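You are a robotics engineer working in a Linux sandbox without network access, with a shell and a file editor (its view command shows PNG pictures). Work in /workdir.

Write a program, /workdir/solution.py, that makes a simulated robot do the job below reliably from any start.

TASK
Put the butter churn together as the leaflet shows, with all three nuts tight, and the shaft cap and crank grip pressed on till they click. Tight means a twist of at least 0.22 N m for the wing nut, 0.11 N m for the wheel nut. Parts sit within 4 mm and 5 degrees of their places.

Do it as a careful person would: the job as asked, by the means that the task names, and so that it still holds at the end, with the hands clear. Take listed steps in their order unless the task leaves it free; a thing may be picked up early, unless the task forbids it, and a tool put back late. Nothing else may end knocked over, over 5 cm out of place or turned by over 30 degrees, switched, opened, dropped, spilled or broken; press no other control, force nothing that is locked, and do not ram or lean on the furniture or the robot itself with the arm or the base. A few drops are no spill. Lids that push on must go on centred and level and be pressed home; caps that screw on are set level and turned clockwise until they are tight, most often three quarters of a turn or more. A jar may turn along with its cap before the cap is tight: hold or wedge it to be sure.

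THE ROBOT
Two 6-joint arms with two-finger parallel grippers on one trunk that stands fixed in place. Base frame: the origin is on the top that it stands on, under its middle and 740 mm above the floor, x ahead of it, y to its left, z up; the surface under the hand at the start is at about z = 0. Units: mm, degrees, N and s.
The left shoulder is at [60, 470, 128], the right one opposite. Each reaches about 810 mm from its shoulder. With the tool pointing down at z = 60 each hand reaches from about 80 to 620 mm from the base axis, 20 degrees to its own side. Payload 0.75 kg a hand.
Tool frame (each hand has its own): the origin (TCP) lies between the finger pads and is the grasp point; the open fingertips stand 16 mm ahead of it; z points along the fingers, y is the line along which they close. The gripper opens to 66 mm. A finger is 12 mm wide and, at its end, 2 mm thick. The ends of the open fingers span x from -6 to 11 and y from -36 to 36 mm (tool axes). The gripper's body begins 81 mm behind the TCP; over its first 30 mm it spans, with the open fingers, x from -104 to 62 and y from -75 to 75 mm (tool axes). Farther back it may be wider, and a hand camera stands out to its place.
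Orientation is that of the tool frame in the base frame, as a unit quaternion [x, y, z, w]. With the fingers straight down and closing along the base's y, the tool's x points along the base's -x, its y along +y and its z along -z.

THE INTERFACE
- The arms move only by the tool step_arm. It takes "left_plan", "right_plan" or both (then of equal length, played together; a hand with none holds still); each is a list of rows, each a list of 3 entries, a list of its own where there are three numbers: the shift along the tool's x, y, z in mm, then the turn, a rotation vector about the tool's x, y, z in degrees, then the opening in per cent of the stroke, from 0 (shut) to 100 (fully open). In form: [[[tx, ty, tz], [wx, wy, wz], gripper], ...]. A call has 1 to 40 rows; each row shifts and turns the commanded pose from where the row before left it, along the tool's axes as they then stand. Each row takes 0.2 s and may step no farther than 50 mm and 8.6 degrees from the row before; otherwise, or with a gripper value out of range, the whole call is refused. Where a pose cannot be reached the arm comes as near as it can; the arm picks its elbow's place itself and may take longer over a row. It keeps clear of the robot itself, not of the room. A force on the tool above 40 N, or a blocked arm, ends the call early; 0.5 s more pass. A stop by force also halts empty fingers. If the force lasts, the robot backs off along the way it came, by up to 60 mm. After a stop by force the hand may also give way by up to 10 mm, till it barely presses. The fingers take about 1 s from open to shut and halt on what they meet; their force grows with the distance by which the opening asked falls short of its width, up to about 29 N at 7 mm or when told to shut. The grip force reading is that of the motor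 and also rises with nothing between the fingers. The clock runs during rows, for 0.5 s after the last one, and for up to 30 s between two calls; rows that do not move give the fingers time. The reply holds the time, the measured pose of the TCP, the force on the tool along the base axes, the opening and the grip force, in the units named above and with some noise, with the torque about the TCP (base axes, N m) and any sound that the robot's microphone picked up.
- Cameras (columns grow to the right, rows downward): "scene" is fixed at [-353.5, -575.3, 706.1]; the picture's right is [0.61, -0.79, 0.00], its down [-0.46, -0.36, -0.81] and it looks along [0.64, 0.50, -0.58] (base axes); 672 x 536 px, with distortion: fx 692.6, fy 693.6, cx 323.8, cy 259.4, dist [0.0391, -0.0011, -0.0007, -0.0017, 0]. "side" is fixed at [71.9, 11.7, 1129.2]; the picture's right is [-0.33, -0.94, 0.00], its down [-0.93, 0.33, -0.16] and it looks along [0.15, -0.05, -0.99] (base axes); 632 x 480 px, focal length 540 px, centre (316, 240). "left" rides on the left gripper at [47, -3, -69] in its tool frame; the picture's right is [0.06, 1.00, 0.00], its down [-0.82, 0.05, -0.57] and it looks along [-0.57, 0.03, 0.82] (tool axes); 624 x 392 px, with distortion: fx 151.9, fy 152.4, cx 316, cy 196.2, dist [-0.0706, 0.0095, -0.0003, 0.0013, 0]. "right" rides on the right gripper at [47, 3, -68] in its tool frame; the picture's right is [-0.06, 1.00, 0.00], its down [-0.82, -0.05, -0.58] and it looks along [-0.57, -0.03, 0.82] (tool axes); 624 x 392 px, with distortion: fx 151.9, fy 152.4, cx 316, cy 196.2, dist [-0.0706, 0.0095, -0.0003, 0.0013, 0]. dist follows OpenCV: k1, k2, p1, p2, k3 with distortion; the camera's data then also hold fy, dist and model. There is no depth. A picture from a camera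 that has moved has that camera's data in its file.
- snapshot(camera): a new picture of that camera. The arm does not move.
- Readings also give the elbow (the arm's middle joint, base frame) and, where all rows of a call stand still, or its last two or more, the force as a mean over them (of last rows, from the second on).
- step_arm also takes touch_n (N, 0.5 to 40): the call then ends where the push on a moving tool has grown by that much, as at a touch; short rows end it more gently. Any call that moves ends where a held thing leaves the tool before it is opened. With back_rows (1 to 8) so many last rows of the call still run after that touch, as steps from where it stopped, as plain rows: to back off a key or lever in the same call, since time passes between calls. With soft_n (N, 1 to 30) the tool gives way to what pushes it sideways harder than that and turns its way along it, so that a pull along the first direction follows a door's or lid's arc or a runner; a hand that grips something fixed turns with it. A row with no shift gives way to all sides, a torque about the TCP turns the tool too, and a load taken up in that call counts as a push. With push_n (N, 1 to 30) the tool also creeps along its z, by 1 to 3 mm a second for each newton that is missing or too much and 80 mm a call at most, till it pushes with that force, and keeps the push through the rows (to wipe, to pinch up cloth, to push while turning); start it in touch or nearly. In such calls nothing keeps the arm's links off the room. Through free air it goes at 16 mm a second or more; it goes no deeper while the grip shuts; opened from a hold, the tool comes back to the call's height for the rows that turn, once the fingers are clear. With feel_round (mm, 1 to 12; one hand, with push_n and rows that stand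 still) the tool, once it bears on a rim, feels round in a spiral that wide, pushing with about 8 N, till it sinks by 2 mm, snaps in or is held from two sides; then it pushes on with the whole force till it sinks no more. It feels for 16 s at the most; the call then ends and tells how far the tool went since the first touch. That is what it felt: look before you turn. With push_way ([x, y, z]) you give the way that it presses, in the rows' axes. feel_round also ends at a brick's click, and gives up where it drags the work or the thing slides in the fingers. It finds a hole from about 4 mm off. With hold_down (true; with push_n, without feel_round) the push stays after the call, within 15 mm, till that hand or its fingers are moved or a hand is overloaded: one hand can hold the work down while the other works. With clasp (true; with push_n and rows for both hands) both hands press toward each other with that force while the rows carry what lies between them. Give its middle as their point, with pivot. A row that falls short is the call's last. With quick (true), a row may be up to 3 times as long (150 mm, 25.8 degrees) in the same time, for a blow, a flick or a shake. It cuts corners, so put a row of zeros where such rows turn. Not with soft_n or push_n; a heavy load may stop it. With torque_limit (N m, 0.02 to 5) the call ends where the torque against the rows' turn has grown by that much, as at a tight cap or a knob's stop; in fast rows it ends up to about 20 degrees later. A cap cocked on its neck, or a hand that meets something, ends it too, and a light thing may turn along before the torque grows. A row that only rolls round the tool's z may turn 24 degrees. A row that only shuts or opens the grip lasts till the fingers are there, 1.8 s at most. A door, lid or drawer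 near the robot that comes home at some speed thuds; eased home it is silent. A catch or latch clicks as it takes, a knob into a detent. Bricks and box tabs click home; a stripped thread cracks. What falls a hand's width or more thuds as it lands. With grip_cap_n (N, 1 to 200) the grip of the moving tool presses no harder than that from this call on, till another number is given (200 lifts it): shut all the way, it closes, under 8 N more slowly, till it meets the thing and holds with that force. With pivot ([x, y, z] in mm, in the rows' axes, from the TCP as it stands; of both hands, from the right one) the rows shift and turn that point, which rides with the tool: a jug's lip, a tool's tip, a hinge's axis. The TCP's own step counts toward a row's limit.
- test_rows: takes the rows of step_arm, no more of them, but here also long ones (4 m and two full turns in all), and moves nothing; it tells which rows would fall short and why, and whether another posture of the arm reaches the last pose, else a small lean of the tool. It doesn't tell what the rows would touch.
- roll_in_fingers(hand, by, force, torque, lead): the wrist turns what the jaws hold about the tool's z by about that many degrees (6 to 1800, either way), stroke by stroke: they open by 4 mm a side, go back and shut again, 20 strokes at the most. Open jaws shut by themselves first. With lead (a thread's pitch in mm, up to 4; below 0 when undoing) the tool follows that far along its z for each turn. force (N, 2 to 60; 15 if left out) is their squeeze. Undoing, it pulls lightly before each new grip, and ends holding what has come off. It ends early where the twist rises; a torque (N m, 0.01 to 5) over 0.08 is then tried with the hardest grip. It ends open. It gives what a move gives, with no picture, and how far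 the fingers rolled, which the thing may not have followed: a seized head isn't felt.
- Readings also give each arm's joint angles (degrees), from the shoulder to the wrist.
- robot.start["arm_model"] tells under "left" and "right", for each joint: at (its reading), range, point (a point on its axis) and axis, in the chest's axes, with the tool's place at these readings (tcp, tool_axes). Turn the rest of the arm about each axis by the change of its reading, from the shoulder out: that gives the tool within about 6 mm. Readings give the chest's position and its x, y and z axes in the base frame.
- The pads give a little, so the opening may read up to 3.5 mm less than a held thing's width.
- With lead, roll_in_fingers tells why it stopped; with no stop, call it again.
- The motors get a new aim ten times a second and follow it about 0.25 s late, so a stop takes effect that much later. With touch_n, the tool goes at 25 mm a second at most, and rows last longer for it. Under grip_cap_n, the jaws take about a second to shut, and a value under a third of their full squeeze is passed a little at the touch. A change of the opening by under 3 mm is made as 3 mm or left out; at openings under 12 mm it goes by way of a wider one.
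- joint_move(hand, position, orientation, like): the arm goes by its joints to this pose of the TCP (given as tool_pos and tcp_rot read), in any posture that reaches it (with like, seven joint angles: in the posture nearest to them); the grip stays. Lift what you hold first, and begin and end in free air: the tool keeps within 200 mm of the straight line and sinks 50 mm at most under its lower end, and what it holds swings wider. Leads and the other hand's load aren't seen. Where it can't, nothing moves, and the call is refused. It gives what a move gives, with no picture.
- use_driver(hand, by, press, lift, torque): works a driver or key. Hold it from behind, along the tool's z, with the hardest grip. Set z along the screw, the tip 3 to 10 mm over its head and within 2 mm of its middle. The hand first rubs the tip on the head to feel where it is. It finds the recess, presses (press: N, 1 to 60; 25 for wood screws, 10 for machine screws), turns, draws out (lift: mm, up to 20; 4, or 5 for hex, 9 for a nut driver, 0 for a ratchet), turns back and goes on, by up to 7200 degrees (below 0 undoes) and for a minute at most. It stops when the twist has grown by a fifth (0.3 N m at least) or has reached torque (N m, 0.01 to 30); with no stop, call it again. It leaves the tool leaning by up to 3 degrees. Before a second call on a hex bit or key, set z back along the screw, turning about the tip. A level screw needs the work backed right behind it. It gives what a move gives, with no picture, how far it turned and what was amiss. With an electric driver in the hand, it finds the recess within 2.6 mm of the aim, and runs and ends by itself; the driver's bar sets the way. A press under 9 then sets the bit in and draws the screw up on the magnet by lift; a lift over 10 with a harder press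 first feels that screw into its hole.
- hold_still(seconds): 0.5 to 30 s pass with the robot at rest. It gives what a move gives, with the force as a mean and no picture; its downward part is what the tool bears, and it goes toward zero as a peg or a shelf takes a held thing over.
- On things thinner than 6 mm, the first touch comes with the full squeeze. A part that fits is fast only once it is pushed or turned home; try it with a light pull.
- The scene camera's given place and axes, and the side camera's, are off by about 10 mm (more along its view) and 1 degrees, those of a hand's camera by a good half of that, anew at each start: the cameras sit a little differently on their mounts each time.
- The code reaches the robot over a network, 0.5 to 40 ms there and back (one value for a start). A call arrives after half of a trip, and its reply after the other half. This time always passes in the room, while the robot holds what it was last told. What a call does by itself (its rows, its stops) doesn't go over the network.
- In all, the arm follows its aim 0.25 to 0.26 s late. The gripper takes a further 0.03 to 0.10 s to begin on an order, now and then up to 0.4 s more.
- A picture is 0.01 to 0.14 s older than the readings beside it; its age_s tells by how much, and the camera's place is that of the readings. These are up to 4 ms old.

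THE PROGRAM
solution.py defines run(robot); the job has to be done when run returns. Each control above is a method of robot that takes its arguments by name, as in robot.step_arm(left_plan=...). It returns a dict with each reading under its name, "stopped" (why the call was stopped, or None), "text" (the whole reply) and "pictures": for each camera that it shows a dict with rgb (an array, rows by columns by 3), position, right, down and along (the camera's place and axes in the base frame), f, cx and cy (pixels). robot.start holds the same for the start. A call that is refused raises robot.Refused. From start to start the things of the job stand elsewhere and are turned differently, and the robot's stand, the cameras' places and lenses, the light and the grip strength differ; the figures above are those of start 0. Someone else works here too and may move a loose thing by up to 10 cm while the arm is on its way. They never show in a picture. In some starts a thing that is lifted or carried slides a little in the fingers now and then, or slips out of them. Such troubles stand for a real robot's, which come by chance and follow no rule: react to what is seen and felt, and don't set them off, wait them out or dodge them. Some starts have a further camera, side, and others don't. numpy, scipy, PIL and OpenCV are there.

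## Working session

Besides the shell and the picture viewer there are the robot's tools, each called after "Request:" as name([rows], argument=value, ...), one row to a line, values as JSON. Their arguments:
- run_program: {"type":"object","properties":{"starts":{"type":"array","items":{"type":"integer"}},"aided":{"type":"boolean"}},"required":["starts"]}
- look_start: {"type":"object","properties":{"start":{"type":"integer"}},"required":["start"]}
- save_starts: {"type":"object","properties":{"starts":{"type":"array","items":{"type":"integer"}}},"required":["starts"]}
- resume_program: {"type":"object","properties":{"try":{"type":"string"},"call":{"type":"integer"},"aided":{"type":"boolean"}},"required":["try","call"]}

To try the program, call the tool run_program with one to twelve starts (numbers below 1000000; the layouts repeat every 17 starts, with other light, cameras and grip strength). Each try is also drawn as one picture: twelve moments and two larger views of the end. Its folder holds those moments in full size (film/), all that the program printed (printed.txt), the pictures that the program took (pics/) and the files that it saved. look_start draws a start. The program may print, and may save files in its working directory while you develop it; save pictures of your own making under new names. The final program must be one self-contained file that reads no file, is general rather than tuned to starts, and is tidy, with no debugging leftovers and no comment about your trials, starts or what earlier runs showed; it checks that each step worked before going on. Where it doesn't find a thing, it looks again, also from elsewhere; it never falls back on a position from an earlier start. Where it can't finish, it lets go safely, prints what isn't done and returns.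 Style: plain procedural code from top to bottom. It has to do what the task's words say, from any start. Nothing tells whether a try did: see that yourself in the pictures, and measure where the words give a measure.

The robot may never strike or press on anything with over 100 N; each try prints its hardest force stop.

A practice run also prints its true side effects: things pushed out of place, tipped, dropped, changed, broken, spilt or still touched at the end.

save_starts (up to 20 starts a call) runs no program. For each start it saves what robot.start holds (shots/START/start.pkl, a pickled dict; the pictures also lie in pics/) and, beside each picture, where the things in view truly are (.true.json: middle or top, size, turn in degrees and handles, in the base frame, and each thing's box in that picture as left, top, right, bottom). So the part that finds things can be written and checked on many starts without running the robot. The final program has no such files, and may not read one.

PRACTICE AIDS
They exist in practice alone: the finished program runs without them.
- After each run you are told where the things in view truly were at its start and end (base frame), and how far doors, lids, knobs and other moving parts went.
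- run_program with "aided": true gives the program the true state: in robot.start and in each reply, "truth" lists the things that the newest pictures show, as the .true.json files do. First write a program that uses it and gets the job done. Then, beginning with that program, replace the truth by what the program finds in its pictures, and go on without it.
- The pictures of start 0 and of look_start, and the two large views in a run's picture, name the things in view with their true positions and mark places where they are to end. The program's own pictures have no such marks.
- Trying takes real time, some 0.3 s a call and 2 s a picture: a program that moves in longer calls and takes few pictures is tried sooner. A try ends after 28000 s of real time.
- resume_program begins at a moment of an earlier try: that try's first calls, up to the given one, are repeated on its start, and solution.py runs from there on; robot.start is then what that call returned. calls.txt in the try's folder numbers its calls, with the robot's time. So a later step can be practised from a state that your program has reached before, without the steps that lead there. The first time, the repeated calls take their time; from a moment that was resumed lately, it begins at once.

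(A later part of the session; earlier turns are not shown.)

```bash
cd /workdir; ls; wc src/*.py; cat build.sh; cat src/a_core.py src/c_motion.py
```

```text
build.sh
dev
old
pics
runs
shots
solution.py
src
start0
tab.py
   220   1052   7879 src/a_core.py
   107    723   5552 src/b_calib.py
   281   1697  12497 src/c_motion.py
   169   1158  10099 src/d_shapes.py
   179   1303   9477 src/e_fit.py
   168   1080   7454 src/f_hands.py
   410   2737  19614 src/g_handle.py
   227   1569  11236 src/h_seat.py
   171    971   7073 src/i_screw.py
   110    748   5516 src/j_survey.py
   302   1976  15749 src/k_find.py
   138   1053   7374 src/l_base.py
   226   1388  10828 src/m_steps.py
    27     87    835 src/z_main.py
  2735  17542 131183 total
#!/bin/bash
# ./build.sh            -> final;  ./build.sh dev/main.py [run tag] -> dev build (optionally with an embedded checkpoint)
cd /workdir
if [ -z "$1" ]; then python3 dev/final.py; else
cat src/[a-y]_*.py dev/log.py $1 > solution.py
if [ -n "$2" ]; then python3 - "$2" "$3" >> solution.py <<'P'
import sys,zlib,base64,pickle,glob
f=glob.glob('/workdir/runs/%s*/cp_%s.pkl'%(sys.argv[1],sys.argv[2]))[0]; b=open(f,'rb').read()
print('\nSTATE=%r'%base64.b64encode(zlib.compress(b)))
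print('resume',f.split('/')[-2],'call',pickle.loads(b)[0],file=sys.stderr)
P
else echo "STATE=None" >> solution.py; fi; fi
python3 -c "import ast;ast.parse(open('/workdir/solution.py').read())"
"""Assembles the butter churn in the order of its leaflet, with the two hand cameras as the only eyes."""
import re
from types import SimpleNamespace as Record

import cv2
import numpy as np
from scipy import ndimage
from scipy.optimize import least_squares, linear_sum_assignment
from scipy.spatial.transform import Rotation

HANDS = ("left", "right")
UP = np.array([0.0, 0.0, 1.0])
DEG = np.pi / 180
world = Record()


class Trouble(Exception):
    """A step did not go as it should."""


class Missing(Trouble):
    """A part was looked for all over the table, in vain."""


# ---------------------------------------------------------------- geometry

def rot(vector):
    """Rotation matrix of a rotation vector in degrees."""
    return cv2.Rodrigues(np.array(vector, float) * DEG)[0]


def rot_x(a):
    c, s = np.cos(a * DEG), np.sin(a * DEG)
    return np.array([[1, 0, 0], [0, c, -s], [0, s, c]])


def rot_y(a):
    c, s = np.cos(a * DEG), np.sin(a * DEG)
    return np.array([[c, 0, s], [0, 1, 0], [-s, 0, c]])


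def rot_z(a):
    c, s = np.cos(a * DEG), np.sin(a * DEG)
    return np.array([[c, -s, 0], [s, c, 0], [0, 0, 1]])


def rot_vector(matrix):
    return Rotation.from_matrix(matrix).as_rotvec() / DEG


def norm(v):
    return np.linalg.norm(v, axis=-1)


def bearing(v):
    return np.arctan2(v[1], v[0]) / DEG


def wrap(angle, period=360):
    return (angle + period / 2) % period - period / 2


def polar(radius, angle, z=0.0):
    return np.array([radius * np.cos(angle * DEG), radius * np.sin(angle * DEG), z])


def at_height(p, z):
    return np.array([p[0], p[1], z], float)


def facing(yaw, pitch=0.0):
    """Tool axes with the fingers down, the camera looking toward yaw, and the fingers swung that way by pitch."""
    return rot_z(yaw) @ rot_y(180 - pitch)


# ---------------------------------------------------------------- the arms

UPPER_ARM = np.array([59.55, 0.0, 300.0])
FOREARM, WRIST = 300.0, 199.8
PAD = 3.5  # the middle of the finger pads lies this far along the tool's x
FLANGE = rot_y(90)
JOINT_LOW = np.array([-168, -70, -74, -120, 14, -165])
JOINT_HIGH = np.array([168, 66, 80, 120, 121, 165])


def forward(q):
    """TCP, tool axes and elbow, from the shoulder, at six joint angles."""
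    upper = rot_z(q[0]) @ rot_y(q[1])
    fore = upper @ rot_y(q[2])
    tool = fore @ rot_x(q[3]) @ rot_y(q[4]) @ rot_x(q[5]) @ FLANGE
    elbow = upper @ UPPER_ARM
    return elbow + FOREARM * fore[:, 0] + WRIST * tool[:, 2], tool, elbow


def inverse(p, axes):
    """Joint angles for a TCP given from the shoulder; the elbow is straight where it is out of reach."""
    w = p - WRIST * axes[:, 2]
    d, a, bend = norm(w), norm(UPPER_ARM), np.arctan2(UPPER_ARM[0], UPPER_ARM[2]) / DEG
    at_shoulder = np.arccos(np.clip((a * a + d * d - FOREARM ** 2) / (2 * a * d), -1, 1)) / DEG
    at_elbow = np.arccos(np.clip((a * a + FOREARM ** 2 - d * d) / (2 * a * FOREARM), -1, 1)) / DEG
    q = [bearing(w), np.arctan2(norm(w[:2]), w[2]) / DEG - at_shoulder - bend, 90 - at_elbow + bend]
    m = (rot_z(q[0]) @ rot_y(q[1] + q[2])).T @ axes @ FLANGE.T
    wrist = [np.arctan2(m[1, 0], -m[2, 0]), np.arccos(np.clip(m[0, 0], -1, 1)), np.arctan2(m[0, 1], m[0, 2])]
    return np.r_[q, np.array(wrist) / DEG]


def true_pose(arm, q, errors=None):
    """Where the tool really is. errors: joint zeros, shift and tilt of the shoulder, turn and shift of the camera."""
    e = arm.errors if errors is None else errors
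    p, axes, _ = forward(q + e[:6])
    tilt = rot([e[9], e[10], 0])
    return arm.shoulder + e[6:9] + tilt @ p, tilt @ axes


def joints_for(arm, p, axes):
    """The joint readings at which the tool really has this pose."""
    e = arm.errors
    tilt = rot([e[9], e[10], 0])
    return inverse(tilt.T @ (p - arm.shoulder - e[6:9]), tilt.T @ axes) - e[:6]


def take_readings(reply):
    world.reply = reply
    world.clicks += bool(re.search(r"heard:.*(snap|click)", reply["text"]))
    for arm in world.arms:
        arm.read = np.array(reply[arm.name + "_tool_pos"]) - arm.shoulder
        arm.q = inverse(arm.read, Rotation.from_quat(reply[arm.name + "_tcp_rot"]).as_matrix())
        arm.p, arm.axes = true_pose(arm, arm.q)
        arm.opening = reply[arm.name + "_opening"]
        arm.force = np.array(reply[arm.name + "_contact_force"])


def set_up(robot):
    world.robot, world.arms, world.clicks = robot, [], 0
    world.dice, world.setbacks = np.random.default_rng(0), 0
    start = robot.start
    for name in HANDS:
        shoulder = np.array(start["chest position"]) + start["arm_model"][name]["point"][1]
        world.arms.append(Record(name=name, shoulder=shoulder, errors=np.zeros(17), grip=66.0, held=None,
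                                 rows=np.inf, settled=(np.zeros(6), np.zeros(6))))
    take_readings(start)
    for arm in world.arms:
        arm.aim = arm.q.copy()
        camera, axes = start["pictures"][arm.name], forward(arm.q)[1]
        arm.mount_axes = axes.T @ picture_axes(camera)
        arm.mount = axes.T @ (np.array(camera["position"]) - arm.shoulder - arm.read)


# ---------------------------------------------------------------- cameras

def picture_axes(camera):
    u, _, v = np.linalg.svd(np.array([camera["right"], camera["down"], camera["along"]], float).T)
    return u @ v


def place_camera(view, errors=None):
    """Camera position and axes of a view under its arm's calibration."""
    arm = view.arm
    e = arm.errors if errors is None else errors
    view.p, view.axes = true_pose(arm, view.q, e)
    view.eye = view.p + view.axes @ (arm.mount + e[14:17])
    view.frame = view.axes @ rot(e[11:14]) @ arm.mount_axes


def make_view(arm, camera):
    axes = picture_axes(camera) @ arm.mount_axes.T
    q = inverse(np.array(camera["position"]) - axes @ arm.mount - arm.shoulder, axes)
    matrix = np.array([[camera["f"], 0, camera["cx"]], [0, camera.get("fy", camera["f"]), camera["cy"]], [0, 0, 1]])
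    view = Record(arm=arm, q=q, rgb=camera["rgb"], matrix=matrix, dist=np.array(camera.get("dist", [0] * 5), float),
                  opening=arm.opening)
    place_camera(view)
    return view


def look(arm):
    return make_view(arm, world.robot.snapshot(camera=arm.name)["pictures"][arm.name])


def project(view, points):
    """Pixels of points; those beside or behind the camera come out far off the picture."""
    c = (points - view.eye) @ view.frame
    depth = np.maximum(c[..., 2], 0.28 * norm(c[..., :2]) + 1e-6)
    x, y = c[..., 0] / depth, c[..., 1] / depth
    k1, k2, p1, p2, k3 = view.dist
    r = x * x + y * y
    u = view.matrix[0, 0] * (x * k + 2 * p1 * x * y + p2 * (r + 2 * x * x)) + view.matrix[0, 2]
    v = view.matrix[1, 1] * (y * k + p1 * (r + 2 * y * y) + 2 * p2 * x * y) + view.matrix[1, 2]
    return np.stack([u, v], -1)


def camera_rays(view, pixels):
    flat = cv2.undistortPointsIter(np.array(pixels, float).reshape(-1, 1, 2), view.matrix, view.dist, None, None,
                                   (cv2.TERM_CRITERIA_COUNT, 40, 0)).reshape(-1, 2)
    return np.c_[flat, np.ones(len(flat))]


def on_level(view, rays, z=0.0):
    """Where rays of the camera meet the level z."""
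    d = rays @ view.frame.T
    return view.eye + d * ((z - view.eye[2]) / d[:, 2:])


def sample(image, pixels, outside=0):
    """An image's values at an array of pixels."""
    flat = pixels.reshape(-1, 2).astype(np.float32)
    grid = np.zeros((-(-len(flat) // 512) * 512, 2), np.float32)
    grid[:len(flat)] = flat
    values = cv2.remap(image, grid.reshape(-1, 512, 2), None, cv2.INTER_LINEAR, borderValue=(outside,) * 4)
    return values.reshape(len(grid), -1)[:len(flat)].reshape(pixels.shape[:-1] + image.shape[2:])


def blur(image, sigma):
    return cv2.GaussianBlur(image, (0, 0), sigma)


def masked_blur(image, mask, sigma):
    return blur(image * mask, sigma) / (blur(mask, sigma) + 1e-4)


# ---------------------------------------------------------------- keeping clear

def rod(a, b, radius, spacing=None):
    """Balls (x, y, z, radius) along a line."""
    a, b = np.array(a, float), np.array(b, float)
    steps = int(norm(b - a) / (spacing or max(radius, 6))) + 2
    return np.c_[np.linspace(a, b, steps), np.full(steps, radius)]


def hoop(radius, z, thickness, centre=(0, 0)):
    """Balls round a level circle."""
    a = np.linspace(0, 2 * np.pi, int(2 * np.pi * radius / max(1.3 * thickness, 7)) + 3)[:-1]
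    return np.c_[centre[0] + radius * np.cos(a), centre[1] + radius * np.sin(a), 0 * a + z, 0 * a + thickness]


def moved(balls, p, axes):
    return np.c_[balls[:, :3] @ axes.T + p, balls[:, 3]]


TRUNK = np.vstack([rod((-10, 0, 60), (-175, 0, 570), 34), hoop(30, 20, 28, (-10, 0)), hoop(20, 65, 28, (-10, 0))])


def arm_balls(arm):
    elbow = arm.shoulder + forward(arm.q)[2]
    wrist = arm.p - WRIST * arm.axes[:, 2]
    hand = np.vstack([rod((-70, 0, -115), (25, 0, -105), 50), rod((0, -45, -95), (0, 45, -95), 42),
                      rod((0, -30, 0), (0, 30, 0), 20), rod((0, -35, -45), (0, 35, -45), 32)])
    return np.vstack([rod(arm.shoulder, elbow, 50), rod(elbow, wrist, 45), rod(wrist, wrist + 90 * arm.axes[:, 2], 45),
                      moved(hand, arm.p, arm.axes)])


def fixtures():
    balls = [TRUNK, world.leaflet_balls]
    for arm in world.arms:
        foot = arm.shoulder[:2]
        balls += [hoop(85, -5, 25, foot), hoop(40, 45, 40, foot), rod((*foot, 80), (*foot, 140), 60)]
    return np.vstack(balls)


def things(but=None):
    """The fixtures and all parts that lie about or are fitted, as balls."""
    skipped = [getattr(but, "stands_for", but)] + [arm.held for arm in world.arms]
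    return np.vstack([fixtures()] + [moved(part.shape.balls, part.p, part.axes) for part in world.parts
                                     if part.found and not any(part is other for other in skipped)])


def obstacles(arm):
    """Everything that this arm must not touch, as balls."""
    return np.vstack([things()] + [arm_balls(other) for other in world.arms if other is not arm])


def box_gap(points, low, high):
    d = np.maximum(np.array(low) - points, points - np.array(high))
    return norm(np.maximum(d, 0)) + np.minimum(d.max(1), 0)


def line_gap(points, a, b):
    t = np.clip((points - a) @ (b - a) / ((b - a) @ (b - a)), 0, 1)
    return norm(points - a - t[:, None] * (b - a))


def hand_gap(local, opening):
    """Distance of points, given in tool axes, from the hand."""
    x, y, z = local.T
    back = np.clip(16 - z, 0, 97)
    sides = np.c_[(abs(x - PAD) - 5 - 0.25 * back), np.maximum(opening / 2 - abs(y), 0.92 * (abs(y) - opening / 2 - 3 - 0.42 * back)),
                  np.maximum(z - 16, -81 - z)]
    fingers = norm(np.maximum(sides, 0)) + np.minimum(sides.max(1), 0)
    return np.minimum.reduce([fingers, box_gap(local, (-35, -75, -115), (35, 75, -81)),
                              box_gap(local, (-106, -40, -160), (35, 40, -81)),
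                              box_gap(local, (30, -16, -110), (66, 16, -52)),
                              box_gap(local, (-45, -45, -235), (45, 45, -110))])


def clearance(arm, q, balls, opening=None, load=None):
    """The least distance of arm, hand and load (balls in tool axes) from the obstacles; of the hand's body from the table."""
    p, axes = true_pose(arm, q)
    elbow, wrist = arm.shoulder + forward(q)[2], p - WRIST * axes[:, 2]
    tall = balls[(balls[:, 2] > 150) & (norm(balls[:, :2] - arm.shoulder[:2]) > 100)]
    links = np.minimum(line_gap(tall[:, :3], arm.shoulder, elbow) - 50, line_gap(tall[:, :3], elbow, wrist) - 42) - tall[:, 3]
    near = balls[norm(balls[:, :3] - (p + wrist) / 2) < 300]
    local = (near[:, :3] - p) @ axes
    corners = np.array([[35, 75, -81], [35, -75, -81], [-35, 75, -81], [-35, -75, -81], [-106, 40, -81], [-106, -40, -81],
                        [66, 16, -52], [66, -16, -52]])
    gaps = [links, hand_gap(local, opening or max(arm.grip, arm.opening)) - near[:, 3], corners @ axes[2] + p[2]]
    if load is not None:
        gaps.append((norm(local[:, None] - load[:, :3]) - near[:, 3:] - load[:, 3]).ravel())
    return np.concatenate(gaps).min()


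def within_reach(arm, p, axes, stretch=596, spare=0):
    q = joints_for(arm, p, axes)
    return (230 - 10 * spare < norm(p - WRIST * axes[:, 2] - arm.shoulder) < stretch
            and (q > JOINT_LOW - spare).all() and (q < JOINT_HIGH + spare).all())


def load_balls(arm):
    return None if arm.held is None else moved(arm.held.shape.balls, arm.held.in_hand, arm.held.in_hand_axes)


# ---------------------------------------------------------------- moving

STIFFNESS = np.array([43, 265, 227, 10, 37, 10.4]) * DEG
SLACK = np.array([0.25, 0.45, 0.45, 0.25, 0.2, 0.3])
CRUISE = 45  # the least height of hand and load on their way


def sag(q):
    """How far the joints hang from their aims under the arm's weight."""
    p, axes, elbow = forward(q)
    out = polar(1, q[0])
    return np.array([0, 0.0019 * (p - 100 * axes[:, 2]) @ out, 0.0016 * (p - 100 * axes[:, 2] - elbow) @ out, 0, 0, 0])


def percent(opening):
    return float(np.clip(opening / 0.66, 0, 100))


def rows_through(arm, aims, step=40.0):
    """Rows that take the arm's aim through these joint angles."""
    rows, last = [], arm.aim
    p0, axes0, _ = forward(last)
    for aim in aims:
        p1, axes1, _ = forward(aim)
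        count = max(norm(p1 - p0) / step, norm(rot_vector(axes0.T @ axes1)) / 7.5, abs(aim - last).max() / 9)
        count = max(int(np.ceil(count * 1.1 - 0.1)), 1)
        for q in np.linspace(last, aim, count + 1)[1:]:
            p1, axes1, _ = forward(q)
            rows.append([(axes0.T @ (p1 - p0)).tolist(), rot_vector(axes0.T @ axes1).tolist(), percent(arm.grip)])
            p0, axes0 = p1, axes1
        last = aim
    return rows


def drive(arm, aims, step=40.0, still=0, **options):
    """Takes the arm's aim through these joint angles; gives the reason if it was stopped."""
    rows = rows_through(arm, aims, step) + [[[0, 0, 0], [0, 0, 0], percent(arm.grip)]] * still
    arm.rows += len(rows)
    for first in range(0, len(rows), 40):
        take_readings(world.robot.step_arm(**{arm.name + "_plan": rows[first:first + 40]}, **options))
        if world.reply["stopped"]:
            arm.aim, arm.rows = arm.q.copy(), np.inf
            note('STOPPED', arm.name, world.reply["stopped"], arm.p, arm.force)
            check_hold(arm)
            return world.reply["stopped"]
    if len(aims):
        arm.aim = np.array(aims[-1])
    check_hold(arm)
    return None


def check_hold(arm):
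    """Notices when the held part has left the fingers."""
    part = arm.held
    if part and arm.grip == 0 and (arm.opening < 0.5 * part.width - 2 or re.search("left the|leaves|slip", world.reply["stopped"] or "")):
        note('SLIP', part.name, arm.opening, arm.p, 'base', named("base").p, seen(part.name))
        carry_along(arm)
        arm.held, part.found, part.dropped = None, False, True
        raise Trouble("the %s has slipped out of the fingers" % part.name)


def reset_aim(arm):
    """Makes the aim of an arm in free air known again: a stop, a row that falls short, or a long run of rows puts it off."""
    if arm.rows < 200:
        return
    aim = arm.q - sag(arm.q)
    p, axes, _ = forward(aim)
    try:
        take_readings(world.robot.joint_move(hand=arm.name, position=(p + arm.shoulder).tolist(),
                                             orientation=Rotation.from_matrix(axes).as_quat().tolist(),
                                             like=world.reply[arm.name + "_joint angles"]))
    except world.robot.Refused as refusal:
        note('REFUSED', refusal)
        return
    arm.aim, arm.rows, arm.settled = aim, np.inf if world.reply["stopped"] else 0, (arm.q, np.zeros(6))
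    check_hold(arm)


def set_fingers(arm, opening, **options):
    arm.grip = opening
    return drive(arm, [], still=2, **options)


def line_of(arm, p0, axes0, p1, axes1, spacing=15.0):
    """Joint angles along a straight line of the tool."""
    turn = rot_vector(axes0.T @ axes1)
    count = int(max(norm(p1 - p0) / spacing, norm(turn) / 7)) + 1
    return [joints_for(arm, p0 + t * (p1 - p0), axes0 @ rot(t * turn)) for t in np.linspace(0, 1, count + 1)[1:]]


def follow(arm, path, step=40.0, still=1, **options):
    """Moves the arm through these joint angles, with its sag and its joints' friction allowed for."""
    aims, last = [], arm.q
    for q in path:
        aims.append(q - sag(q) + SLACK * np.clip((q - last) / 0.15, -1, 1))
        last = q
    return drive(arm, aims, step, still, **options)


def raised(arm, q, z):
    """The way from a pose straight up to height z, drawn in toward the shoulder where the reach ends."""
    p, axes = true_pose(arm, q)
    path = []
    for level in np.linspace(p[2], z, int(max(z - p[2], 0) / 35) + 2)[1:] if z > p[2] + 1 else ():
        wrist = at_height(p, level) - WRIST * axes[:, 2] - arm.shoulder
        room = np.sqrt(max(592 ** 2 - wrist[2] ** 2, 1))
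        path.append(joints_for(arm, at_height(p, level) - polar(max(norm(wrist[:2]) - room, 0), bearing(wrist)), axes))
    return path


def route(arm, start, goal, margin=14):
    """The lowest clear way between two sets of joint angles, or None."""
    balls, load = obstacles(arm), load_balls(arm)
    ends = [(true_pose(arm, q)[0], clearance(arm, q, balls, load=load)) for q in (start, goal)]
    lowest = min(p[2] for p, _ in ends)

    def clear(q):
        p, axes = true_pose(arm, q)
        need = min([margin] + [min(gap - 2.5 + 0.3 * norm(p - end), max(gap, 0) - 2.5 + 0.1 * norm(p - end))
                               for end, gap in ends])
        bottom = p[2] - 22 if load is None else min(p[2] - 22, (load[:, :3] @ axes[2] - load[:, 3]).min() + p[2])
        return (clearance(arm, q, balls, load=load) > need and (q > JOINT_LOW - 4).all() and (q < JOINT_HIGH + 4).all()
                and (bottom > min(CRUISE, 18 + 0.3 * min(norm((p - end)[:2]) for end, _ in ends)) or min(norm((p - end)[:2]) for end, _ in ends) < 8))

    for drawn_in in (False, True):
        for z in (0, *np.arange(lowest + 30, 400, 35)):
            corners = [start] + raised(arm, start, z)
            down = raised(arm, goal, z)[::-1] + [goal]
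            if drawn_in:
                tucked = inverse(polar(270, 0, max(z, 200) - arm.shoulder[2]), facing(0))
                corners += [np.r_[corners[-1][0], tucked[1:5], corners[-1][5]], np.r_[down[0][0], tucked[1:5], down[0][5]]]
            corners += down
            path = []
            for a, b in zip(corners, corners[1:]):
                count = int(max(norm(forward(a)[0] - forward(b)[0]) / 34, abs(a - b).max() / 6)) + 1
                path += list(np.linspace(a, b, 4 * count + 1)[1:])
                if count > 1 and load is not None:
                    path = path[:-4 * count] + [a] * 4 + path[-4 * count:] + [b] * 4
            if all(clear(q) for q in path[7::8] + path[3::8] + path[1::4] + path[::2] * (load is not None)):
                return path[3::4]
    return None


def detour(arm, goal):
    """A way to some joint angles by a station somewhere in the open, or None."""
    balls, load = obstacles(arm), load_balls(arm)
    for _ in range(150):
        q = world.dice.uniform(np.minimum(arm.q, goal) - 25, np.maximum(arm.q, goal) + 25)
        p, axes = true_pose(arm, q)
        if p[2] > 150 and within_reach(arm, p, axes) and clearance(arm, q, balls, load=load) > 20:
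            out = route(arm, arm.q, q, 10)
            onward = out and route(arm, q, goal, 10)
            if onward:
                note('detour', p)
                return out + onward
    return None


def go(arm, path):
    """Follows a way through free air; tells whether the arm got to its end."""
    stopped = follow(arm, path, 45)
    astray = abs(arm.q - path[-1]).max() > 4
    if astray:
        note('ASTRAY', arm.q - path[-1], path[-1], world.reply["text"][:300].replace("\n", " "))
        arm.rows = np.inf
    reset_aim(arm)
    return not (stopped or astray)


def travel(arm, p, axes):
    """Goes to a pose round the obstacles."""
    goal = joints_for(arm, p, axes)
    for _ in range(2):
        path = route(arm, arm.q, goal) or route(arm, arm.q, goal, margin=7) or detour(arm, goal)
        if path is None:
            break
        if go(arm, path):
            return
    raise Trouble("no clear way for the %s arm" % arm.name)
```

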